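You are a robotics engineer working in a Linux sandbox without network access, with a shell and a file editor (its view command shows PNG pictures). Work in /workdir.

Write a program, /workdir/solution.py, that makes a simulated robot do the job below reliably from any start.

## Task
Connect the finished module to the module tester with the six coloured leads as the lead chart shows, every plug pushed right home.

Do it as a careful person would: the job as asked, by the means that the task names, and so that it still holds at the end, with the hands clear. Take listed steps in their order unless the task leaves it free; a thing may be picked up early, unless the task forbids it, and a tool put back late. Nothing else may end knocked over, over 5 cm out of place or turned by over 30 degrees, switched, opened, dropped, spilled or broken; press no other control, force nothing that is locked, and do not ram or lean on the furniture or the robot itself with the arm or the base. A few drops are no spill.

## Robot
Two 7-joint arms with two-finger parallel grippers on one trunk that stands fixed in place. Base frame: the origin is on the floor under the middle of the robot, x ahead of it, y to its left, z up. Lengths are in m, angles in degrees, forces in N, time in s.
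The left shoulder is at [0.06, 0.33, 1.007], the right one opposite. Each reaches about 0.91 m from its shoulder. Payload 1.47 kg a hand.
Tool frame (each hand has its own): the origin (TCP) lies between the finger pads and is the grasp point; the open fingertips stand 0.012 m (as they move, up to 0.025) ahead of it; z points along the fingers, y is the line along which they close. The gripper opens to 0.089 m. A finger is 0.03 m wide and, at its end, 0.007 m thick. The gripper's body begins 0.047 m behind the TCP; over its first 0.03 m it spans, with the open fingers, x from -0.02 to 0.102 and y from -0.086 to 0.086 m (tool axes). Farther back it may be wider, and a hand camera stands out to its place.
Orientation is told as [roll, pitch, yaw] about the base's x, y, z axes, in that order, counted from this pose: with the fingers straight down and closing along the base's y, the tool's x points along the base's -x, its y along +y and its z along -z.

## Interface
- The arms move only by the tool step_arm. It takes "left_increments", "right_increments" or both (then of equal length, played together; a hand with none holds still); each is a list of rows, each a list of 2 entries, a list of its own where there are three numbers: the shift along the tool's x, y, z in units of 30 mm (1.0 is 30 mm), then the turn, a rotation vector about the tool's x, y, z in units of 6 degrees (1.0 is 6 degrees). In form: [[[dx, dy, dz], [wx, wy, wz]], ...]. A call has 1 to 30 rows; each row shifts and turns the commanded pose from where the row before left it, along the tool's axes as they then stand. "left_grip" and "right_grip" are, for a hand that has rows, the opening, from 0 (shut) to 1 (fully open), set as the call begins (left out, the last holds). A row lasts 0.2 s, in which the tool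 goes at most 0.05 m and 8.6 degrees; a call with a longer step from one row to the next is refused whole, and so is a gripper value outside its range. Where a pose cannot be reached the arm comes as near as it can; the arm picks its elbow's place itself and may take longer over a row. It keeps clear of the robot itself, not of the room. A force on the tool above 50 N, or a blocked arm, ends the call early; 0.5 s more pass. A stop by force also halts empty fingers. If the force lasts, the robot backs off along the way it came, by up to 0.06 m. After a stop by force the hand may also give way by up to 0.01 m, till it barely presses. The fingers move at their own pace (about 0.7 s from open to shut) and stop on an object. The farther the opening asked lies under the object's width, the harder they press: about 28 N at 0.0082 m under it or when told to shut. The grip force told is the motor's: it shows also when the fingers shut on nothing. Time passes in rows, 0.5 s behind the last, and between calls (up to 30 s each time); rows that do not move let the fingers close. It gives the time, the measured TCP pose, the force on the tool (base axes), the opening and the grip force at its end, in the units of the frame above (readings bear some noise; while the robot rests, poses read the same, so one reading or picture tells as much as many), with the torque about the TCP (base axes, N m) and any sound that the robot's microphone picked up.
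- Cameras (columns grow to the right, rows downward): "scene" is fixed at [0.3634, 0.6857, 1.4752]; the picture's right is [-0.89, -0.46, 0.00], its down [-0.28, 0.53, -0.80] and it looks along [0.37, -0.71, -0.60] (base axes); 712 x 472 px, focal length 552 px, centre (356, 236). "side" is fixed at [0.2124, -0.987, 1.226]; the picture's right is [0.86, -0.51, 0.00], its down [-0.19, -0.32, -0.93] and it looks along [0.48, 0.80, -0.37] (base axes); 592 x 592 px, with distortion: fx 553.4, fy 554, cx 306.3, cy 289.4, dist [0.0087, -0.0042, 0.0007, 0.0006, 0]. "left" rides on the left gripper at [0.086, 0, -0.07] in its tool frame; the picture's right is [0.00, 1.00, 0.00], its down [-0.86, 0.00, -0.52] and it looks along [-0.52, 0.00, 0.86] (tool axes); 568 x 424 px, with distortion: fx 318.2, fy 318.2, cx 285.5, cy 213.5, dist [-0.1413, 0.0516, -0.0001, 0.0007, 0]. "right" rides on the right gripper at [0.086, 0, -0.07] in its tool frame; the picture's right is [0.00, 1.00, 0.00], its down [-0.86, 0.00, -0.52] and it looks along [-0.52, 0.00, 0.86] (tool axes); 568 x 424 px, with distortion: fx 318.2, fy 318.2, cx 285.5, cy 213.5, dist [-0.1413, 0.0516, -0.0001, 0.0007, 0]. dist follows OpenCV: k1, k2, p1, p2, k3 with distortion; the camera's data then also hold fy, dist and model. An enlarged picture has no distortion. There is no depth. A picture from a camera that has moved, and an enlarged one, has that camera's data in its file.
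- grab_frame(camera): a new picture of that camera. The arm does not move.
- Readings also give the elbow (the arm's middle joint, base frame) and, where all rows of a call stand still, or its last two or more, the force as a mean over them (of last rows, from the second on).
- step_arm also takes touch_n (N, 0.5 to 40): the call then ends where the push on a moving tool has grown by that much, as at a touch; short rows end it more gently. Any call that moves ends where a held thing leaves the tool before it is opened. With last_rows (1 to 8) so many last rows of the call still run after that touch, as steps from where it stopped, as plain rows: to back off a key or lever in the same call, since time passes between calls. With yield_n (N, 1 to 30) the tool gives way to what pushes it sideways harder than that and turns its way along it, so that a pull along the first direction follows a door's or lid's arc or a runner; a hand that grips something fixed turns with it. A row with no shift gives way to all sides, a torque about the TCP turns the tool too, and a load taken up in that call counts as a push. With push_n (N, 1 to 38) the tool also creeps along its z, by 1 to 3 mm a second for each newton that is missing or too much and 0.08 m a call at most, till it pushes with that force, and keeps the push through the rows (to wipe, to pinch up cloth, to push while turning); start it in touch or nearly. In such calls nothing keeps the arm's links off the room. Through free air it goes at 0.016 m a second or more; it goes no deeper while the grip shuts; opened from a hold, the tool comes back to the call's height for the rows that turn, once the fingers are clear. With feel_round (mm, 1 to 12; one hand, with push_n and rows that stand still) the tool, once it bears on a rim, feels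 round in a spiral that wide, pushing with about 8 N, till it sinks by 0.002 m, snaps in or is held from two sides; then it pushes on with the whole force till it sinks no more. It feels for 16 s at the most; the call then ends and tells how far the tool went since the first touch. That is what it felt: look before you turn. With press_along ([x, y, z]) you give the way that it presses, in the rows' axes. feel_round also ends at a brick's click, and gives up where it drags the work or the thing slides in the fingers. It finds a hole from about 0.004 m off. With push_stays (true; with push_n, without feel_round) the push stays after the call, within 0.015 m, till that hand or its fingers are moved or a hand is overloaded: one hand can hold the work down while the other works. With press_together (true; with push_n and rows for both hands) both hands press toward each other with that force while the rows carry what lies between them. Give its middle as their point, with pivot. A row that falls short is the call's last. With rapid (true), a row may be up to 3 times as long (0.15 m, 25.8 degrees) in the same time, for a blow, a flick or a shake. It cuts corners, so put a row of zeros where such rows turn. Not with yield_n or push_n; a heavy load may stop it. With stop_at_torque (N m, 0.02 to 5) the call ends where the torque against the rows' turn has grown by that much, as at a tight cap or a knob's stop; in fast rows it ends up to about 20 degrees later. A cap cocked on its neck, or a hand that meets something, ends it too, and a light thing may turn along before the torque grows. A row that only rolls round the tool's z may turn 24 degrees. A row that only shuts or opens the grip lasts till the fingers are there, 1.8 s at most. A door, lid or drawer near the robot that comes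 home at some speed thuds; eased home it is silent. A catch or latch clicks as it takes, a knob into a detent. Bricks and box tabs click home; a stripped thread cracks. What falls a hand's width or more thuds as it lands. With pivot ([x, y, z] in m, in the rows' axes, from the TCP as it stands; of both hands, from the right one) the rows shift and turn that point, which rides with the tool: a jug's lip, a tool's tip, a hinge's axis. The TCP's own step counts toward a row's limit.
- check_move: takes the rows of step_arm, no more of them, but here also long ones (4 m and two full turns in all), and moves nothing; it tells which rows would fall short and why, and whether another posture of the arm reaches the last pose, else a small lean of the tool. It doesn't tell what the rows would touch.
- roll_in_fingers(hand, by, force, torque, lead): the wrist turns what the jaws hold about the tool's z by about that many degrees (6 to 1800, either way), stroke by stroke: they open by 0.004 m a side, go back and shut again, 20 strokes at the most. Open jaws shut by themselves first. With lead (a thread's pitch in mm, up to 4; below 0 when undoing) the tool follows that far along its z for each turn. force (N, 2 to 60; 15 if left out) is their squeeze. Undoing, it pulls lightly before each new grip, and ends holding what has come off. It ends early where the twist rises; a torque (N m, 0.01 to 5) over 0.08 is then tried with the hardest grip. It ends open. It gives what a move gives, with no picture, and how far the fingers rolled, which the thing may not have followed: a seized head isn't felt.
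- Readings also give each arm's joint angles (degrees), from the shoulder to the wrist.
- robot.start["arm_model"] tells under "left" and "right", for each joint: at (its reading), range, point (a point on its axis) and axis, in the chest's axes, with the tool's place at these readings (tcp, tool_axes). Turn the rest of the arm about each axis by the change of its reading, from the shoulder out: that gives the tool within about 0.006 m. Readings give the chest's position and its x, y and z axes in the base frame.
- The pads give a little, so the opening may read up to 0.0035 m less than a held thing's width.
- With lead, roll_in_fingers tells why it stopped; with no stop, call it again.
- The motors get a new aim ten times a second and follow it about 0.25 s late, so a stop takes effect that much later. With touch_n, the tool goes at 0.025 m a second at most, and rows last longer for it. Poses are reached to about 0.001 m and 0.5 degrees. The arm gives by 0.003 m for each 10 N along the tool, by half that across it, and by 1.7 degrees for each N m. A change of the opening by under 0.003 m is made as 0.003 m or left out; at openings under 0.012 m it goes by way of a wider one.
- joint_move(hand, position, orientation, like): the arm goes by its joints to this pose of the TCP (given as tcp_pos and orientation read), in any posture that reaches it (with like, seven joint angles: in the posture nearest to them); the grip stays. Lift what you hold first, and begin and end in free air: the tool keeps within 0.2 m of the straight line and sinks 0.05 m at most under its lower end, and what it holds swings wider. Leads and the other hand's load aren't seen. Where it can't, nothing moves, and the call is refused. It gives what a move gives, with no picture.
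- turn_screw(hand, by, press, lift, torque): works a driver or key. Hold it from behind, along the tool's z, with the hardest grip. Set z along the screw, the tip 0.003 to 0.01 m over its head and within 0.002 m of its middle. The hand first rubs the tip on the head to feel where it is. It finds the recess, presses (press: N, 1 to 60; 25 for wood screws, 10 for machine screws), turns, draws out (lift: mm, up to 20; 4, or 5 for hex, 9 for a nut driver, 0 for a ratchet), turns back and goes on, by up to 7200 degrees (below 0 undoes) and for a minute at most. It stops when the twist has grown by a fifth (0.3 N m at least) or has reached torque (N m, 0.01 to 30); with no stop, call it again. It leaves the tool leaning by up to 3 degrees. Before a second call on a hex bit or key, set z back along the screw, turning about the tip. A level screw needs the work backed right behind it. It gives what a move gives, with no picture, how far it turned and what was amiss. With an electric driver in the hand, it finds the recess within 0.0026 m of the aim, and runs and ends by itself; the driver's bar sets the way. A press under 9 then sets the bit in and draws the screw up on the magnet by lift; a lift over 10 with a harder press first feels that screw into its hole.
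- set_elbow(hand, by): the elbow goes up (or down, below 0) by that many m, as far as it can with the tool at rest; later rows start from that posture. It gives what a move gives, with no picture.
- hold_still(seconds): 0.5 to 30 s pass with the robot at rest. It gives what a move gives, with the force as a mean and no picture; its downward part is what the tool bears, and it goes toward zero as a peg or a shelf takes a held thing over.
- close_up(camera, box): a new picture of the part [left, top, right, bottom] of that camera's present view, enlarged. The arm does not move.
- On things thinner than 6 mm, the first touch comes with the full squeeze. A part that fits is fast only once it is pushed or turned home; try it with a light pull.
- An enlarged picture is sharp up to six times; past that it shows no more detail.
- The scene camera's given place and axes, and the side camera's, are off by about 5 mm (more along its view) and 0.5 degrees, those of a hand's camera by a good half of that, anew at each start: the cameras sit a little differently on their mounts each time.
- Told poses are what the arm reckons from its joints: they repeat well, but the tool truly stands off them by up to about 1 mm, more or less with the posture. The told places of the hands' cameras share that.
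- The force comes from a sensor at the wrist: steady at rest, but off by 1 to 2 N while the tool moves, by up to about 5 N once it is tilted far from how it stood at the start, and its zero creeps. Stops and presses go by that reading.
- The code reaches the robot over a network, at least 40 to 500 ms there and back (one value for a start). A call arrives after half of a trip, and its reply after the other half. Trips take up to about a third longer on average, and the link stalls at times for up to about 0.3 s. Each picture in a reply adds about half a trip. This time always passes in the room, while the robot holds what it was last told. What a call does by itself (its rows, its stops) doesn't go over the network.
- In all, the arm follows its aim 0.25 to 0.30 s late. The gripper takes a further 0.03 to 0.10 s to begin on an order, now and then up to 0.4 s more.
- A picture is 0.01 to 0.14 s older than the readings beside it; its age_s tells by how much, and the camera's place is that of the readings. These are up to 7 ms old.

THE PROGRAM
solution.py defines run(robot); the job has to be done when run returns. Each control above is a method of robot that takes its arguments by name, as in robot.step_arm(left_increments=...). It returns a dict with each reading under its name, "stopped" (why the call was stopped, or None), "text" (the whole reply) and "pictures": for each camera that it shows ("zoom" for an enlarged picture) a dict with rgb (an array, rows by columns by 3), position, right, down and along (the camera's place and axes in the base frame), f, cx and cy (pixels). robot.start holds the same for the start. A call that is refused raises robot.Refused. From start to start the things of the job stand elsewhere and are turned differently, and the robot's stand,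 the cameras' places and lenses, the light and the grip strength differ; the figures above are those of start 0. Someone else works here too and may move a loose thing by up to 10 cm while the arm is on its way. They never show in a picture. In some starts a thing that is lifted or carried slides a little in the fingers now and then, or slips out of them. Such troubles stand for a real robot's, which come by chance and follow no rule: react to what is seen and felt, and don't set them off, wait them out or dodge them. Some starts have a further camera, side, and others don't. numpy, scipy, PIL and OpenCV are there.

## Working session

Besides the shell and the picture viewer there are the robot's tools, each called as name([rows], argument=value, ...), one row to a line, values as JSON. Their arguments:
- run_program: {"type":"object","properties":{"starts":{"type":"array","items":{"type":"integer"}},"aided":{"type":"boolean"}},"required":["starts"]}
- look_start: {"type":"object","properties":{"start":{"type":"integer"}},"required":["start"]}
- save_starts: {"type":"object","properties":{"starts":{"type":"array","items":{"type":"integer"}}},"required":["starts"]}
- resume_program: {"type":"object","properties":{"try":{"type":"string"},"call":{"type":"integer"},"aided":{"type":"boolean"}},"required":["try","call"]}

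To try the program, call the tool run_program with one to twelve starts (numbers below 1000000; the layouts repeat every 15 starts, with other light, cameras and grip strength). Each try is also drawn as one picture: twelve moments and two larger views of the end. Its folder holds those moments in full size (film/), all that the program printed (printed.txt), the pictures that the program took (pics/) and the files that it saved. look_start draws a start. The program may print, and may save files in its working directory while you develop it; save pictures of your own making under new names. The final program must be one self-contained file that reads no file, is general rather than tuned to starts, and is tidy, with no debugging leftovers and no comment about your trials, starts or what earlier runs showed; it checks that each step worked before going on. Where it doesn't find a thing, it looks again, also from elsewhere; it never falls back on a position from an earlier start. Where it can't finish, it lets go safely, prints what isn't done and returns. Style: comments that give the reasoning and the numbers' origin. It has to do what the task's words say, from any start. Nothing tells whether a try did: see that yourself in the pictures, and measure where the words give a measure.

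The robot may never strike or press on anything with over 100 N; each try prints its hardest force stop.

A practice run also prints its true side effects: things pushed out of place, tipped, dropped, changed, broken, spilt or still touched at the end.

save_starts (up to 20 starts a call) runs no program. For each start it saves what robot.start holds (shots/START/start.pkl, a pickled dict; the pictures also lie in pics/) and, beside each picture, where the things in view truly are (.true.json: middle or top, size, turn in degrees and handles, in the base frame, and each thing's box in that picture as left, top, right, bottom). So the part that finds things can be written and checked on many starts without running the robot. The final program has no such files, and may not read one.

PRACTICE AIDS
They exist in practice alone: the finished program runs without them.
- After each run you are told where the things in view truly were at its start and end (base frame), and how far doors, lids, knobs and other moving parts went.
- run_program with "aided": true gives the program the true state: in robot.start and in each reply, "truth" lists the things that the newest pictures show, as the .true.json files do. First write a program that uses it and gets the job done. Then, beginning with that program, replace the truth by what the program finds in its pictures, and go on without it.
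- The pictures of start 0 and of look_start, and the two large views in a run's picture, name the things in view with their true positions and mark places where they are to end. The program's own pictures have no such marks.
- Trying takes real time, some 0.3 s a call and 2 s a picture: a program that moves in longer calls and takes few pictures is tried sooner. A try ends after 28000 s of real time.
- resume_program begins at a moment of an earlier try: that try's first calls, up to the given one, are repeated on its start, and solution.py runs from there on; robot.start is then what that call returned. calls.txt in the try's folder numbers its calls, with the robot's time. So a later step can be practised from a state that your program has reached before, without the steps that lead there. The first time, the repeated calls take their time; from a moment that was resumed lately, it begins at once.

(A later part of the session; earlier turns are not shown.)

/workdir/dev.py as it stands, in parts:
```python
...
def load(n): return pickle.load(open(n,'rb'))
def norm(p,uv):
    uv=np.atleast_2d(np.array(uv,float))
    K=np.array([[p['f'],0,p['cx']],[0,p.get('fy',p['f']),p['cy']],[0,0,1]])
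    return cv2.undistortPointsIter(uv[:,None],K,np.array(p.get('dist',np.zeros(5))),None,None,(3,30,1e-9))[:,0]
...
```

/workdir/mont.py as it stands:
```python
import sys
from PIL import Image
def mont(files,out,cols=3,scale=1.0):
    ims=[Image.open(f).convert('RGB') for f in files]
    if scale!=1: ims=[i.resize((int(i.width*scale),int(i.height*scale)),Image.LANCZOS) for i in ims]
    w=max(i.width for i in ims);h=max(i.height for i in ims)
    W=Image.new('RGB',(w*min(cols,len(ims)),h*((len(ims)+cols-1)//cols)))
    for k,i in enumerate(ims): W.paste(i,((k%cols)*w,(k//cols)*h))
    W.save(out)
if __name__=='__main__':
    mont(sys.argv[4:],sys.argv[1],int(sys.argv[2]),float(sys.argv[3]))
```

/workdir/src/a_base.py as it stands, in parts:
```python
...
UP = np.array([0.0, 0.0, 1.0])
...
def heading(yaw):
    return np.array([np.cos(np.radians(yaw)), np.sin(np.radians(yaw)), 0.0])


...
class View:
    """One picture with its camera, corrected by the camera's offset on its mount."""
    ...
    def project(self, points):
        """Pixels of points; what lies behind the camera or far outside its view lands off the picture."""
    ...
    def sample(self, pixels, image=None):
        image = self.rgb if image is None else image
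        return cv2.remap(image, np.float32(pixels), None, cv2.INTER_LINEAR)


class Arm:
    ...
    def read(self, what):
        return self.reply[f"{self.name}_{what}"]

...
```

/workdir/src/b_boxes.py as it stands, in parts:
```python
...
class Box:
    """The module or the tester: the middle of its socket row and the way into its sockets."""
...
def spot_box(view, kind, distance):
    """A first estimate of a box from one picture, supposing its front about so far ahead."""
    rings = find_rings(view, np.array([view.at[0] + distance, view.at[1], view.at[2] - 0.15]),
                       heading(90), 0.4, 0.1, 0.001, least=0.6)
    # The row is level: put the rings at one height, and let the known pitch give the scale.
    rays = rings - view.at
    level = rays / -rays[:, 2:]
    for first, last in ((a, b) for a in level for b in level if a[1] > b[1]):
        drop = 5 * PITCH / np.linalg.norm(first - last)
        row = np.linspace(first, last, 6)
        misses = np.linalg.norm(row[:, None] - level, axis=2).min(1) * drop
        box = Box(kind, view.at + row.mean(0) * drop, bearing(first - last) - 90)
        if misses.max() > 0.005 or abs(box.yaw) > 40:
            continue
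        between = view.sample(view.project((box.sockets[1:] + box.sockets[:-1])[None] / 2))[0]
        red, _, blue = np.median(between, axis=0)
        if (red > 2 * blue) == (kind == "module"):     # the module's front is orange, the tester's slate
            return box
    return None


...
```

run_program(starts=[0,2,5,8,9,11])

```text
start 0: the program crashed; ended at 46 s after 31 calls; force stops 0; side effects: none; picture: runs/006_start0/film.png
truly, at the start (base frame, m): black test lead middle [0.645, 0.029, 0.743]; black test plug middle [0.639, -0.101, 0.747], turned 160.0 degrees; black test plug middle [0.586, -0.082, 0.747], turned 160.0 degrees; blue test lead middle [0.79, 0.343, 0.743]; blue test plug middle [0.913, 0.308, 0.747], turned -119.0 degrees; blue test plug middle [0.887, 0.259, 0.747], turned -119.0 degrees; green test lead middle [0.614, -0.412, 0.745]; green test plug middle [0.74, -0.418, 0.747], turned -102.0 degrees; green test plug middle [0.73, -0.472, 0.747], turned -104.0 degrees; yellow test lead middle [0.608, 0.215, 0.743]; yellow test plug middle [0.734, 0.241, 0.747], turned -91.0 degrees; yellow test plug middle [0.733, 0.185, 0.747], turned -91.0 degrees; red test lead middle [0.721, -0.57, 0.743]; red test plug middle [0.84, -0.521, 0.747], turned -80.0 degrees; red test plug middle [0.849, -0.577, 0.747], turned -80.0 degrees; white test lead middle [0.566, -0.29, 0.744]
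truly, at the end (base frame, m): black test lead middle [0.645, 0.029, 0.743]; black test plug middle [0.639, -0.101, 0.747], turned 160.0 degrees; black test plug middle [0.586, -0.082, 0.747], turned 160.0 degrees; blue test lead middle [0.79, 0.343, 0.743]; blue test plug middle [0.913, 0.308, 0.747], turned -119.0 degrees; blue test plug middle [0.887, 0.259, 0.747], turned -119.0 degrees; green test lead middle [0.614, -0.412, 0.745]; green test plug middle [0.74, -0.418, 0.747], turned -102.0 degrees; green test plug middle [0.73, -0.472, 0.747], turned -104.0 degrees; yellow test lead middle [0.608, 0.215, 0.743]; yellow test plug middle [0.734, 0.241, 0.747], turned -91.0 degrees; yellow test plug middle [0.733, 0.185, 0.747], turned -91.0 degrees; red test lead middle [0.721, -0.57, 0.743]; red test plug middle [0.84, -0.521, 0.747], turned -80.0 degrees; red test plug middle [0.849, -0.577, 0.747], turned -80.0 degrees; white test lead middle [0.566, -0.29, 0.744]
2.1 [-16.2, -12.9, -0.8, 125.1, -0.2, 67.8, -137.1] [-0.0003  0.0004  0.     -0.2    -0.      0.    ]
8.5 [-18.2, -13.0, 0.9, 125.2, 0.5, 67.7, -137.3] [-0.0003  0.0003 -0.0001 -0.2003 -0.1     0.2   ]
module [0.6826 0.0029 0.7841] -2.5939040797493367 [-1.0707 -0.7499 -2.4577 -1.6345 -1.7247 -1.3444] 21.5 36.48407220840454
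[-6.3, 21.0, 50.3, 96.4, -25.3, 64.1, -128.8] [-0.2     0.2043 -0.1     0.1     0.1     0.    ]
[-35.0, -0.2, 47.8, 116.1, -2.5, 54.1, -166.8] [0.1939 0.2461 0.     0.0372 0.2    0.0984]
[-6.4, 51.6, 35.0, 44.7, -30.4, 80.1, -158.8] [ 0.3847  0.0221  0.     -0.0351  0.      0.0985]
True 0.32513856887817383
Traceback (most recent call last):
  File "solution.py", line 298, in run
    b=boxes[kind]=measure_box(a,kind); print(kind,b.middle,b.yaw,a.camera_offset*1000,a.reply['clock'],time.time()-t0)
                  ~~~~~~~~~~~^^^^^^^^
  File "solution.py", line 285, in measure_box
    raise Trouble(f"the {kind}'s sockets were not seen from close by")
<run_path>.Trouble: the tester's sockets were not seen from close by

start 2: the program ran to its end; ended at 57 s after 40 calls; force stops 0; side effects: none; picture: runs/006_start2/film.png
truly, at the start (base frame, m): black test lead middle [0.567, 0.15, 0.743]; black test plug middle [0.586, 0.023, 0.747], turned 176.0 degrees; black test plug middle [0.53, 0.027, 0.747], turned 176.0 degrees; blue test lead middle [0.766, 0.391, 0.743]; blue test plug middle [0.889, 0.356, 0.747], turned -119.0 degrees; blue test plug middle [0.862, 0.306, 0.747], turned -119.0 degrees; green test lead middle [0.679, -0.333, 0.745]; green test plug middle [0.809, -0.325, 0.747], turned -102.0 degrees; green test plug middle [0.796, -0.38, 0.747], turned -103.0 degrees; yellow test lead middle [0.661, 0.316, 0.743]; yellow test plug middle [0.79, 0.319, 0.747], turned -102.0 degrees; yellow test plug middle [0.778, 0.264, 0.747], turned -102.0 degrees; red test lead middle [0.575, -0.378, 0.743]; red test plug middle [0.697, -0.417, 0.747], turned -120.0 degrees; red test plug middle [0.669, -0.465, 0.747], turned -120.0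 degrees; white test lead middle [0.648, -0.312, 0.744]
truly, at the end (base frame, m): black test lead middle [0.567, 0.15, 0.743]; black test plug middle [0.586, 0.023, 0.747], turned 176.0 degrees; black test plug middle [0.53, 0.027, 0.747], turned 176.0 degrees; blue test lead middle [0.766, 0.391, 0.743]; blue test plug middle [0.889, 0.356, 0.747], turned -119.0 degrees; blue test plug middle [0.862, 0.306, 0.747], turned -119.0 degrees; green test lead middle [0.679, -0.333, 0.745]; green test plug middle [0.809, -0.325, 0.747], turned -102.0 degrees; green test plug middle [0.796, -0.38, 0.747], turned -103.0 degrees; yellow test lead middle [0.661, 0.316, 0.743]; yellow test plug middle [0.79, 0.319, 0.747], turned -102.0 degrees; yellow test plug middle [0.778, 0.264, 0.747], turned -102.0 degrees; red test lead middle [0.575, -0.378, 0.743]; red test plug middle [0.697, -0.417, 0.747], turned -120.0 degrees; red test plug middle [0.669, -0.465, 0.747], turned -120.0 degrees; white test lead middle [0.648, -0.312, 0.744]
6.4 [-14.3, -12.9, -2.5, 125.0, -0.6, 68.0, -136.6] [-0.0001 -0.0006  0.0001 -0.1002 -0.1     0.1   ]
8.9 [-16.6, -12.8, -0.4, 125.1, -0.1, 67.9, -137.0] [ 0.0001  0.0004 -0.0007  0.0002 -0.1    -0.1   ]
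module [0.6525 0.0942 0.7841] 1.752217904647276 [-0.5845  4.0865 -0.9767 -2.9936  2.5307 -0.5615] 21.0 36.32616567611694
[-23.2, 8.6, 53.9, 109.1, -14.2, 58.0, -143.4] [-0.1    -0.3422 -0.3    -0.066  -0.1999  0.1971]
[-36.7, -2.6, 39.6, 118.1, -0.2, 54.0, -168.7] [-0.1435  0.5214  0.5    -0.2338  0.1001 -0.1969]
[-14.2, 49.1, 33.8, 49.0, -28.7, 77.9, -158.5] [ 0.5288  0.6097  0.6    -0.1052  0.3     0.0984]
True 0.32886576652526855
tester [ 0.7023 -0.1669  0.7843] -2.806564331395123 [ 2.5717 -0.386  -0.316  -5.5419 -1.5358 -6.7719] 44.9 87.43314981460571
[-29.5, -1.0, 49.2, 116.6, -3.2, 54.5, -158.6] [-0.3    -0.2738 -0.1     0.      0.1     0.    ]
[-38.2, -1.7, 34.0, 117.3, -1.5, 54.3, -167.5] [ 0.135  -0.1038  0.5     0.0759  0.     -0.0985]
[-17.0, 50.5, 30.4, 45.3, -26.6, 79.2, -159.8] [ 0.5623  0.1932  0.     -0.0377  0.0001 -0.197 ]
True 0.28771066665649414
56.5 104.42895174026489

start 5: the program ran to its end; ended at 57 s after 40 calls; force stops 0; side effects: none; picture: runs/006_start5/film.png
truly, at the start (base frame, m): black test lead middle [0.663, 0.184, 0.743]; black test plug middle [0.644, 0.055, 0.747], turned 159.0 degrees; black test plug middle [0.593, 0.078, 0.747], turned 158.0 degrees; blue test lead middle [0.676, 0.436, 0.743]; blue test plug middle [0.786, 0.507, 0.747], turned -69.0 degrees; blue test plug middle [0.8, 0.456, 0.747], turned -71.0 degrees; green test lead middle [0.592, -0.332, 0.746]; green test plug middle [0.71, -0.283, 0.748], turned -85.0 degrees; green test plug middle [0.722, -0.356, 0.748], turned -98.0 degrees; yellow test lead middle [0.642, 0.384, 0.744]; yellow test plug middle [0.771, 0.381, 0.747], turned -97.0 degrees; yellow test plug middle [0.758, 0.333, 0.747], turned -102.0 degrees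; red test lead middle [0.677, -0.4, 0.743]; red test plug middle [0.805, -0.391, 0.747], turned -98.0 degrees; red test plug middle [0.797, -0.447, 0.747], turned -98.0 degrees; white test lead middle [0.599, -0.295, 0.745]
truly, at the end (base frame, m): black test lead middle [0.663, 0.184, 0.743]; black test plug middle [0.644, 0.055, 0.747], turned 159.0 degrees; black test plug middle [0.593, 0.078, 0.747], turned 158.0 degrees; blue test lead middle [0.676, 0.436, 0.743]; blue test plug middle [0.786, 0.507, 0.747], turned -69.0 degrees; blue test plug middle [0.8, 0.456, 0.747], turned -71.0 degrees; green test lead middle [0.592, -0.332, 0.746]; green test plug middle [0.71, -0.283, 0.748], turned -85.0 degrees; green test plug middle [0.722, -0.356, 0.748], turned -98.0 degrees; yellow test lead middle [0.642, 0.384, 0.744]; yellow test plug middle [0.771, 0.381, 0.747], turned -97.0 degrees; yellow test plug middle [0.758, 0.333, 0.747], turned -102.0 degrees; red test lead middle [0.677, -0.4, 0.743]; red test plug middle [0.805, -0.391, 0.747], turned -98.0 degrees; red test plug middle [0.797, -0.447, 0.747], turned -98.0 degrees; white test lead middle [0.599, -0.295, 0.745]
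2.3 [-16.4, -13.1, -0.7, 125.4, -0.1, 67.6, -137.1] [-0.0004  0.0005 -0.0003 -0.1003  0.1    -0.2   ]
8.4 [-16.2, -13.1, -0.8, 125.3, 0.0, 67.7, -136.9] [-0.0004  0.0006  0.     -0.1    -0.      0.2   ]
module [0.7245 0.1489 0.784 ] 4.76687097739821 [ 0.8804 -1.5177 -2.1539  2.5964 -0.9546 -1.9617] 20.7 35.989827156066895
[-28.4, 1.0, 50.8, 115.0, -5.7, 55.2, -154.8] [0.2    0.4328 0.3    0.0175 0.1    0.0985]
[-37.7, -2.2, 35.2, 117.9, -0.8, 54.0, -168.0] [-0.4747  0.1179  0.2     0.0123  0.     -0.0985]
[-16.5, 49.7, 31.2, 47.0, -26.9, 78.6, -159.3] [0.1223 0.1256 0.9    0.1457 0.1    0.0985]
True 0.316211462020874
tester [ 0.683  -0.1095  0.7845] 0.585375410221811 [ 2.6313 -0.0844  4.7031 -2.1889  2.4955  5.7852] 45.3 87.83066201210022
[-21.5, 5.8, 49.6, 111.1, -11.0, 56.8, -147.0] [ 0.2     0.1106  0.     -0.1347  0.0001 -0.197 ]
[-33.1, -2.4, 34.7, 118.1, -0.9, 53.9, -167.8] [ 0.2975 -0.4566 -0.2    -0.0501  0.1     0.    ]
[-14.2, 48.9, 31.4, 48.6, -26.8, 77.8, -159.3] [ 0.4056 -0.2017  0.1     0.0339  0.1    -0.0985]
True 0.2634243965148926
57.2 104.80138516426086

start 8: the program ran to its end; ended at 67 s after 40 calls; force stops 0; side effects: none; picture: runs/006_start8/film.png
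truly, at the start (base frame, m): black test lead middle [0.558, 0.271, 0.744]; black test plug middle [0.585, 0.145, 0.747], turned 179.0 degrees; black test plug middle [0.53, 0.145, 0.747], turned 179.0 degrees; blue test lead middle [0.536, 0.456, 0.743]; blue test plug middle [0.642, 0.528, 0.747], turned -68.0 degrees; blue test plug middle [0.663, 0.476, 0.747], turned -68.0 degrees; green test lead middle [0.793, -0.265, 0.743]; green test plug middle [0.912, -0.217, 0.747], turned -81.0 degrees; yellow test lead middle [0.584, 0.365, 0.744]; yellow test plug middle [0.706, 0.407, 0.747], turned -84.0 degrees; yellow test plug middle [0.712, 0.351, 0.747], turned -83.0 degrees; red test lead middle [0.602, -0.411, 0.743]; red test plug middle [0.699, -0.327, 0.747], turned -62.0 degrees; red test plug middle [0.725, -0.377, 0.747], turned -62.0 degrees; white test lead middle [0.639, -0.142, 0.743]; white test plug middle [0.58, -0.028, 0.747], turned 15.0 degrees
truly, at the end (base frame, m): black test lead middle [0.558, 0.271, 0.744]; black test plug middle [0.585, 0.145, 0.747], turned 179.0 degrees; black test plug middle [0.53, 0.145, 0.747], turned 179.0 degrees; blue test lead middle [0.536, 0.456, 0.743]; blue test plug middle [0.642, 0.528, 0.747], turned -68.0 degrees; blue test plug middle [0.663, 0.476, 0.747], turned -68.0 degrees; green test lead middle [0.793, -0.265, 0.743]; yellow test lead middle [0.584, 0.365, 0.744]; yellow test plug middle [0.706, 0.407, 0.747], turned -84.0 degrees; yellow test plug middle [0.712, 0.351, 0.747], turned -83.0 degrees; red test lead middle [0.602, -0.411, 0.743]; red test plug middle [0.699, -0.327, 0.747], turned -62.0 degrees; red test plug middle [0.725, -0.377, 0.747], turned -62.0 degrees; white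 test lead middle [0.639, -0.142, 0.743]; white test plug middle [0.58, -0.028, 0.747], turned 15.0 degrees; white test plug middle [0.635, -0.014, 0.747], turned 15.0 degrees
2.5 [-17.6, -12.8, 0.4, 125.0, 0.2, 67.9, -137.3] [ 0.0002 -0.0001  0.     -0.1    -0.1     0.    ]
9.0 [-16.8, -12.9, -0.2, 125.1, -0.1, 67.8, -136.9] [ 0.      0.0003 -0.0005 -0.1    -0.     -0.1   ]
module [0.6651 0.2013 0.7834] 0.6144313227728974 [-0.2056 -1.1798  0.188   2.1326  1.7749 -3.9562] 23.5 37.521130323410034
[-28.9, -3.5, 44.1, 118.7, 0.0, 54.3, -164.7] [ 0.1     0.0958  0.     -0.0172 -0.1    -0.0985]
[-37.5, -0.7, 30.0, 116.6, -1.8, 54.2, -167.4] [ 0.3413  0.289   0.2    -0.1969  0.1001 -0.1969]
[-17.6, 51.7, 27.5, 42.4, -24.3, 79.9, -161.2] [ 0.0897 -0.538  -0.8    -0.2434 -0.1    -0.0985]
True 0.4418032169342041
tester [ 0.6808 -0.0653  0.7854] 1.764474206798855 [-1.6245 -1.5257  1.5639 -0.8371 -1.5494 -1.1057] 52.6 80.93163084983826
[-16.6, 12.0, 51.3, 105.7, -17.3, 59.3, -138.9] [ 0.      0.2197  0.7     0.1    -0.      0.    ]
[-32.8, -2.2, 38.8, 117.9, -0.7, 53.9, -168.0] [ 0.23   -0.1658  0.     -0.045   0.1     0.0985]
[-11.5, 49.4, 33.2, 48.0, -28.2, 78.5, -158.9] [ 0.3919 -0.0006  1.      0.0639 -0.      0.    ]
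True 0.43731093406677246
67.0 97.5285792350769

start 9: the program ran to its end; ended at 62 s after 40 calls; force stops 0; side effects: none; picture: runs/006_start9/film.png
truly, at the start (base frame, m): black test lead middle [0.56, 0.122, 0.743]; black test plug middle [0.612, 0.004, 0.747], turned -169.0 degrees; black test plug middle [0.557, -0.007, 0.747], turned -169.0 degrees; blue test lead middle [0.753, 0.401, 0.743]; blue test plug middle [0.869, 0.456, 0.747], turned -77.0 degrees; blue test plug middle [0.881, 0.402, 0.747], turned -77.0 degrees; green test lead middle [0.536, -0.354, 0.743]; green test plug middle [0.66, -0.319, 0.747], turned -86.0 degrees; green test plug middle [0.663, -0.376, 0.747], turned -87.0 degrees; yellow test lead middle [0.779, 0.265, 0.743]; yellow test plug middle [0.874, 0.346, 0.747], turned -56.0 degrees; yellow test plug middle [0.906, 0.301, 0.747], turned -56.0 degrees; red test lead middle [0.769, -0.406, 0.743]; red test plug middle [0.886, -0.353, 0.747], turned -78.0 degrees; red test plug middle [0.897, -0.408, 0.747], turned -78.0 degrees; white test lead middle [0.633, -0.254, 0.743]
truly, at the end (base frame, m): black test lead middle [0.56, 0.122, 0.743]; black test plug middle [0.612, 0.004, 0.747], turned -169.0 degrees; black test plug middle [0.557, -0.007, 0.747], turned -169.0 degrees; blue test lead middle [0.753, 0.401, 0.743]; blue test plug middle [0.869, 0.456, 0.747], turned -77.0 degrees; blue test plug middle [0.881, 0.402, 0.747], turned -77.0 degrees; green test lead middle [0.536, -0.354, 0.743]; green test plug middle [0.66, -0.319, 0.747], turned -86.0 degrees; green test plug middle [0.663, -0.376, 0.747], turned -87.0 degrees; yellow test lead middle [0.779, 0.265, 0.743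]; yellow test plug middle [0.874, 0.346, 0.747], turned -56.0 degrees; yellow test plug middle [0.906, 0.301, 0.747], turned -56.0 degrees; red test lead middle [0.769, -0.406, 0.743]; red test plug middle [0.897, -0.408, 0.747], turned -78.0 degrees; white test lead middle [0.633, -0.254, 0.743]; white test plug middle [0.571, -0.142, 0.747], turned 17.0 degrees
2.5 [-16.0, -12.7, -1.0, 124.9, -0.2, 68.0, -136.9] [ 0.0002 -0.0001 -0.0001 -0.0002 -0.1     0.1   ]
5.3 [-16.2, -13.0, -0.9, 125.1, -0.1, 67.8, -137.0] [-0.0001 -0.0002  0.0004  0.     -0.      0.1   ]
module [0.663  0.0947 0.7847] 6.254542183954736 [ 1.6456  0.0349 -0.9722 -3.6282 -0.9346 -0.2929] 20.1 35.35587739944458
[-23.5, 8.5, 54.0, 109.3, -14.0, 57.7, -143.8] [ 0.5     0.446  -0.1    -0.1826  0.      0.0985]
[-36.9, -2.5, 39.8, 118.1, -0.4, 53.9, -168.3] [0.1548 0.4215 0.     0.0899 0.1    0.    ]
[-14.5, 49.3, 34.3, 48.9, -28.9, 78.0, -158.6] [ 0.4272  0.9064  0.2    -0.0491  0.2    -0.0984]
True 0.5382065773010254
tester [ 0.6891 -0.1638  0.7827] 0.3311420069710273 [-2.2154 -1.9588 -3.3063 -3.412   0.2997  7.6993] 48.4 90.57997441291809
[-26.7, -0.7, 47.1, 116.5, -3.8, 54.5, -157.7] [-0.1     0.3517 -0.5     0.      0.2     0.    ]
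[-35.8, -1.8, 31.9, 117.7, -1.2, 54.0, -167.8] [-0.3827  0.1153  0.      0.1194  0.      0.0985]
[-16.7, 49.5, 29.2, 46.7, -25.2, 78.3, -160.1] [-0.278  -0.1677  0.1     0.0852  0.1     0.    ]
True 0.4062480926513672
62.3 108.28180575370789

start 11: the program ran to its end; ended at 55 s after 40 calls; force stops 0; side effects: none; picture: runs/006_start11/film.png
truly, at the start (base frame, m): black test lead middle [0.611, 0.186, 0.743]; black test plug middle [0.651, 0.064, 0.747], turned -174.0 degrees; black test plug middle [0.595, 0.059, 0.747], turned -174.0 degrees; blue test lead middle [0.736, 0.381, 0.745]; blue test plug middle [0.847, 0.448, 0.747], turned -69.0 degrees; blue test plug middle [0.861, 0.398, 0.747], turned -70.0 degrees; green test lead middle [0.564, -0.415, 0.743]; green test plug middle [0.648, -0.318, 0.747], turned -53.0 degrees; green test plug middle [0.682, -0.363, 0.747], turned -53.0 degrees; yellow test lead middle [0.711, 0.339, 0.743]; yellow test plug middle [0.838, 0.322, 0.747], turned -109.0 degrees; yellow test plug middle [0.82, 0.269, 0.747], turned -110.0 degrees; red test lead middle [0.761, -0.357, 0.743]; red test plug middle [0.881, -0.385, 0.747], turned -116.0 degrees; red test plug middle [0.856, -0.435, 0.747], turned -116.0 degrees; white test lead middle [0.552, -0.197, 0.743]
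truly, at the end (base frame, m): black test lead middle [0.611, 0.186, 0.743]; black test plug middle [0.651, 0.064, 0.747], turned -174.0 degrees; black test plug middle [0.595, 0.059, 0.747], turned -174.0 degrees; blue test lead middle [0.736, 0.381, 0.745]; blue test plug middle [0.847, 0.448, 0.747], turned -69.0 degrees; blue test plug middle [0.861, 0.398, 0.747], turned -70.0 degrees; green test lead middle [0.564, -0.415, 0.743]; green test plug middle [0.648, -0.318, 0.747], turned -53.0 degrees; green test plug middle [0.682, -0.363, 0.747], turned -53.0 degrees; yellow test lead middle [0.711, 0.339, 0.743]; yellow test plug middle [0.838, 0.322, 0.747], turned -109.0 degrees; yellow test plug middle [0.82, 0.269, 0.747], turned -110.0 degrees; red test lead middle [0.761, -0.357, 0.743]; red test plug middle [0.881, -0.385, 0.747], turned -116.0 degrees; red test plug middle [0.856, -0.435, 0.747], turned -116.0 degrees; white test lead middle [0.552, -0.197, 0.743]
1.8 [-17.0, -12.9, -0.2, 125.1, -0.1, 67.8, -137.1] [-0.0008  0.0012 -0.0001  0.     -0.      0.1   ]
4.5 [-16.6, -13.1, -0.5, 125.4, 0.0, 67.5, -137.0] [-0.0003  0.     -0.0002 -0.0997  0.1     0.2   ]
module [0.6888 0.1106 0.7854] 1.5984086207335897 [ 0.5749 -1.0386 -0.319   3.3672 -1.2359  1.1526] 17.5 31.907662630081177
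[-23.6, 5.7, 51.6, 111.3, -11.1, 56.6, -146.8] [0.3    0.2173 0.     0.2177 0.2    0.0984]
[-35.1, -2.7, 36.5, 118.5, -0.4, 53.6, -168.2] [-0.4224 -0.3024 -0.5     0.0227  0.2    -0.0984]
[-14.6, 49.3, 32.2, 48.2, -27.3, 78.3, -159.1] [-0.011   0.2112 -0.5     0.052  -0.2    -0.0985]
True 1.0450148582458496
tester [ 0.6623 -0.1581  0.7844] -0.12019231297482053 [ 0.8538 -1.853  -2.2263 -4.3468 -1.2958  0.7276] 42.2 71.57175731658936
[-27.2, -0.2, 48.2, 116.0, -4.0, 54.6, -157.1] [-0.2     0.326  -0.3     0.1351  0.1001  0.1969]
[-36.3, -1.8, 33.0, 117.5, -1.2, 54.4, -167.9] [-0.0204  0.1868  0.5     0.111  -0.2     0.    ]
[-16.4, 49.8, 29.6, 46.2, -25.5, 78.8, -160.3] [-0.2595  0.1407  1.1     0.2554 -0.1     0.    ]
True 0.36974573135375977
54.5 85.6181948184967
```

```bash
cd /workdir; ls runs
```

```text
002_start0
003_start0
004_start0
005_start0
006_start0
006_start11
006_start2
006_start5
006_start8
006_start9
```

```bash
cd /workdir; python3 mont.py v/m.png 3 0.7 $(ls runs/006_start0/pics/*right.png | tail -5) $(ls runs/006_start5/pics/*left.png | tail -3) $(ls runs/006_start5/pics/*right.png | tail -3) $(ls runs/006_start2/pics/*right.png | tail -2| head -1)
```

```text
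(no output)
```

View /workdir/v/m.png

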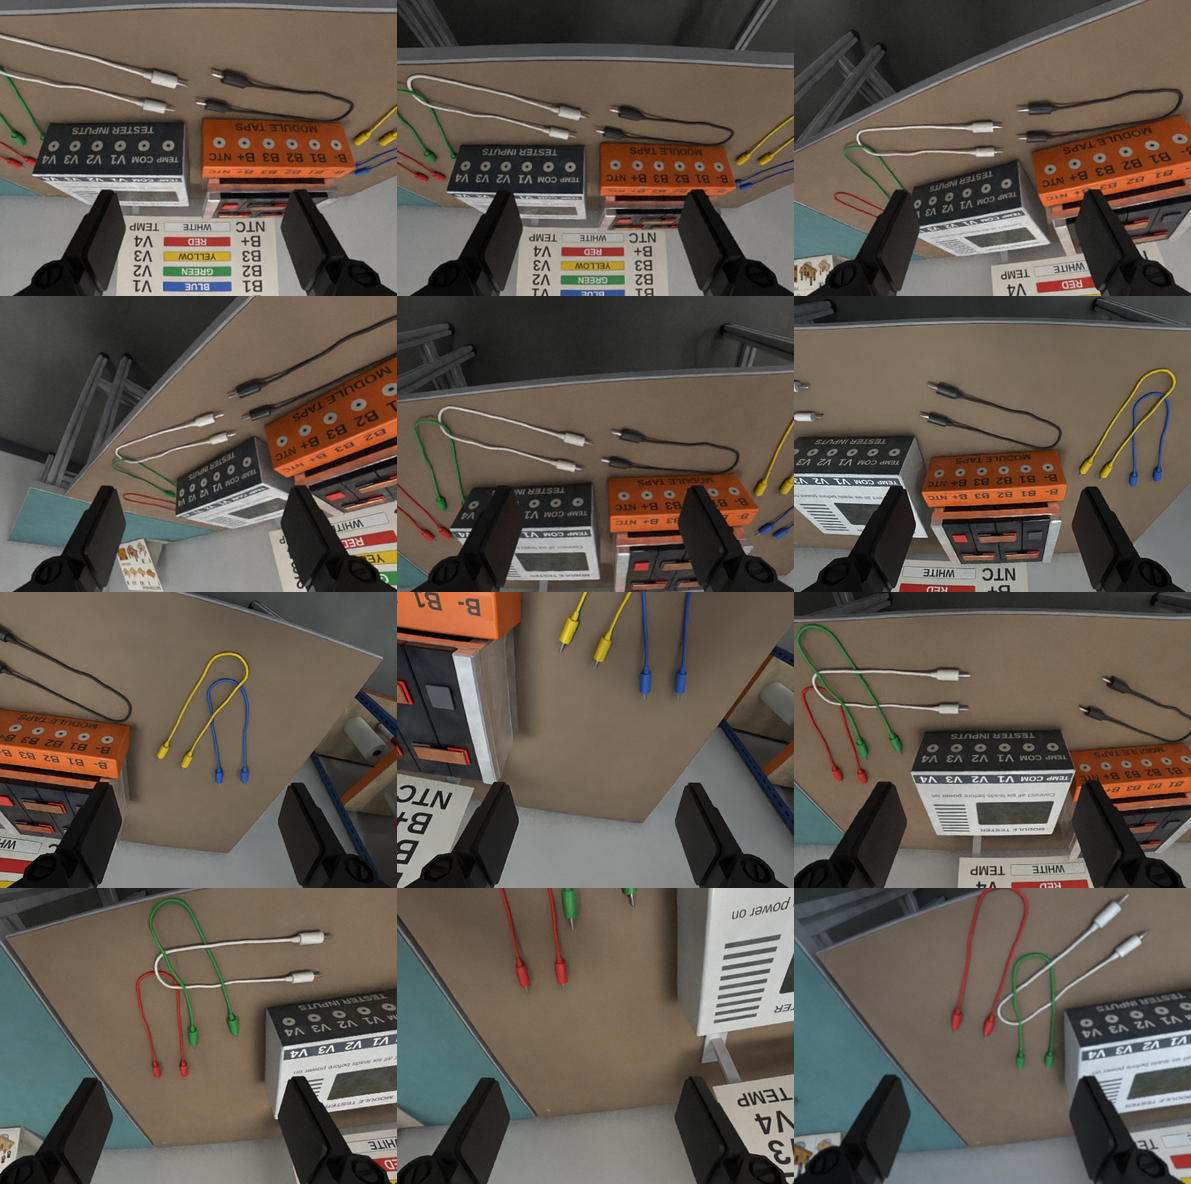

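```bash
cd /workdir; python3 - <<'EOF'
s=open('src/b_boxes.py').read()
s=s.replace("""    for first, last in ((a, b) for a in level for b in level if a[1] > b[1]):
""","""    ends = [(a, b) for a in level for b in level if a[1] > b[1]]
    # Shortest first: every second ring of the two boxes together also makes an even row.
    for first, last in sorted(ends, key=lambda pair: np.linalg.norm(pair[0] - pair[1])):
""")
s=s.replace("""        red, _, blue = np.median(between, axis=0)
        if (red > 2 * blue) == (kind == "module"):     # the module's front is orange, the tester's slate
""","""        orange = between[:, 0] > 2 * between[:, 2]
        if np.all(orange == (kind == "module")):       # the module's front is orange, the tester's slate
""")
open('src/b_boxes.py','w').write(s)
EOF
cat > dv.py <<'EOF'
import json, glob, pickle, numpy as np, cv2, os
np.set_printoptions(precision=3, suppress=True, linewidth=170)
def src(*names):
    g={}; exec(compile(''.join(open(f'/workdir/src/{n}.py').read() for n in names),'sol','exec'),g); return g
def loadpic(f):
    f=f.replace('.png','').replace('.json','')
    p=json.load(open(f+'.json')); p={k:(np.array(v) if isinstance(v,list) else v) for k,v in p.items()}
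    p['rgb']=cv2.imread(f+'.png')[...,::-1].copy(); return p
def truth(s):
    seen={}
    for f in glob.glob(f'/workdir/shots/{s%15}/pics/*.true.json'):
        for t in json.load(open(f))['things']:
            if 'plug' in t['name']: seen[(t['name'].split()[0],tuple(t['centre']))]=t['yaw']+90
    return [(k[0],np.array(k[1]),v) for k,v in seen.items()]
def save(name,im): cv2.imwrite(name,np.clip(im,0,255).astype('u1')[...,::-1])
EOF
cat > t4.py <<'EOF'
from dv import *
globals().update(src('a_base','b_boxes'))
from collections import defaultdict
S=defaultdict(list)
for s in (2,5,8,9,11):
    boxes,offs=pickle.load(open(f'runs/006_start{s}/cal.pkl','rb'))
    for h in ('left','right'):
        row=[]
        for f in sorted(glob.glob(f'runs/006_start{s}/pics/*{h}.png')):
            v=View(loadpic(f),offs[h])
            X,Y=np.meshgrid(np.arange(.52,.66,.004),np.arange(-.4,.5,.004)); P=np.stack([X,Y,X*0+.74],-1)
            px=v.project(P); ok=(px[...,0]>0)&(px[...,0]<567)&(px[...,1]>0)&(px[...,1]<260)
            if ok.sum()<100: continue
            b=np.median(v.sample(px)[ok],0); row.append(f'{b[1]:.0f}/{np.log(b[0]/b[1]):.2f}/{np.log(b[2]/b[1]):.2f}')
            for c,p,yaw in truth(s):
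                px=v.project(p-0.003*heading(yaw)+np.linspace(-0.008,0.008,5)[None,:,None]*heading(yaw))
                if 10<px[0,2,0]<558 and 10<px[0,2,1]<255 and (p[0]<0.67 or abs(p[1]-boxes['module'][0][1]+0.134)>0.3) and abs(p[1]-v.at[1])<0.25:
                    q=np.log((np.median(v.sample(px)[0],0)+5)/(b+5)); S[c].append([q[0]-q[1],q[2]-q[1],q.mean()])
        print(s,h,' '.join(row))
for c,v in S.items(): print(c,len(v),*np.percentile(v,[3,50,97],axis=0))
# ortho mosaics with box outlines
s=5; boxes,offs=pickle.load(open(f'runs/006_start{s}/cal.pkl','rb')); out=[]
for h,kind,k,z in (('left','module',-3,0.09),('left','module',-3,0.11),('right','tester',-3,0.09)):
    v=View(loadpic(sorted(glob.glob(f'runs/006_start{s}/pics/*{h}.png'))[k]),offs[h]); b=Box(kind,*boxes[kind])
    A,B=np.meshgrid(np.arange(0.15,-0.15,-0.001),np.arange(0.3,-0.05,-0.001))
    im=v.sample(v.project(b.middle+A[...,None]*b.left+B[...,None]*b.inward+UP*(z-0.045)))*1.3
    for t in range(0,350,50): cv2.line(im,(0,t),(300,t),(0,255,0)); cv2.line(im,(t,0),(t,350),(0,255,0))
    out.append(im)
row2=[]
for h,kind in (('left','module'),('right','tester')):
    v=View(loadpic(sorted(glob.glob(f'runs/006_start{s}/pics/*{h}.png'))[2]),offs[h]); b=Box(kind,*boxes[kind])
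    A,B=np.meshgrid(np.arange(0.15,-0.15,-1/1500),np.arange(0.12,-0.02,-1/1500))
    im=v.sample(v.project(b.middle+A[...,None]*b.left+(B[...,None]-0.045)*UP))*1.3
    for t in range(0,450,30): cv2.line(im,(0,t),(450,t),(0,255,0)); cv2.line(im,(t,0),(t,350),(0,255,0))
    row2.append(im[:,:450])
save('v/m.png',np.vstack([np.hstack(out)[:,:900],np.hstack(row2)]))
EOF
python3 t4.py
```

```text
2 left 92/0.15/-0.16 87/0.15/-0.17 78/0.16/-0.17 85/0.15/-0.17 85/0.15/-0.16 84/0.15/-0.17 90/0.15/-0.17 86/0.15/-0.17
2 right 101/0.11/-0.14 97/0.11/-0.13 90/0.10/-0.13 80/0.09/-0.14 88/0.10/-0.13 86/0.09/-0.14 99/0.11/-0.13 107/0.10/-0.13
5 left 98/0.13/-0.19 106/0.13/-0.19 97/0.14/-0.19 88/0.14/-0.19 97/0.12/-0.18 74/0.13/-0.19 106/0.13/-0.18 104/0.13/-0.18
5 right 105/0.16/-0.21 107/0.16/-0.21 92/0.16/-0.21 109/0.15/-0.21 119/0.15/-0.21 96/0.15/-0.21 101/0.16/-0.21 106/0.16/-0.21
8 left 117/0.15/-0.20 97/0.16/-0.22 113/0.16/-0.21 99/0.17/-0.22 103/0.16/-0.22 104/0.16/-0.22 104/0.15/-0.21 103/0.16/-0.21
8 right 149/0.15/-0.20 130/0.16/-0.21 126/0.16/-0.21 131/0.16/-0.21 127/0.15/-0.20 126/0.16/-0.21 122/0.16/-0.21 143/0.15/-0.21
9 left 111/0.19/-0.18 104/0.19/-0.18 100/0.19/-0.18 96/0.19/-0.18 101/0.19/-0.17 118/0.19/-0.17 112/0.19/-0.17 108/0.19/-0.18
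9 right 111/0.16/-0.16 118/0.17/-0.16 114/0.18/-0.16 121/0.16/-0.16 119/0.16/-0.16 109/0.16/-0.16 123/0.17/-0.16 124/0.16/-0.16
11 left 95/0.16/-0.21 101/0.16/-0.22 83/0.17/-0.22 85/0.17/-0.23 93/0.16/-0.21 94/0.16/-0.21 99/0.16/-0.21 92/0.16/-0.22
11 right 107/0.18/-0.19 110/0.18/-0.19 102/0.18/-0.19 105/0.17/-0.19 114/0.17/-0.18 104/0.18/-0.19 111/0.18/-0.19 113/0.18/-0.19
black 87 [-0.163  0.165 -1.125] [-0.141  0.192 -0.564] [-0.111  0.213 -0.233]
blue 4 [-0.667  0.77  -0.257] [-0.646  0.794 -0.104] [-0.58   0.821 -0.056]
yellow 19 [ 0.011 -1.586 -0.274] [ 0.027 -1.215  0.038] [ 0.083 -1.09   0.157]
green 24 [-1.003 -0.429 -0.525] [-0.86  -0.346 -0.174] [-0.647 -0.198  0.181]
red 6 [-0.132  0.094 -0.959] [ 0.82   0.124 -0.161] [ 0.943  0.25  -0.139]
white 10 [-0.145  0.148  0.353] [-0.136  0.162  0.578] [-0.127  0.182  0.665]
```

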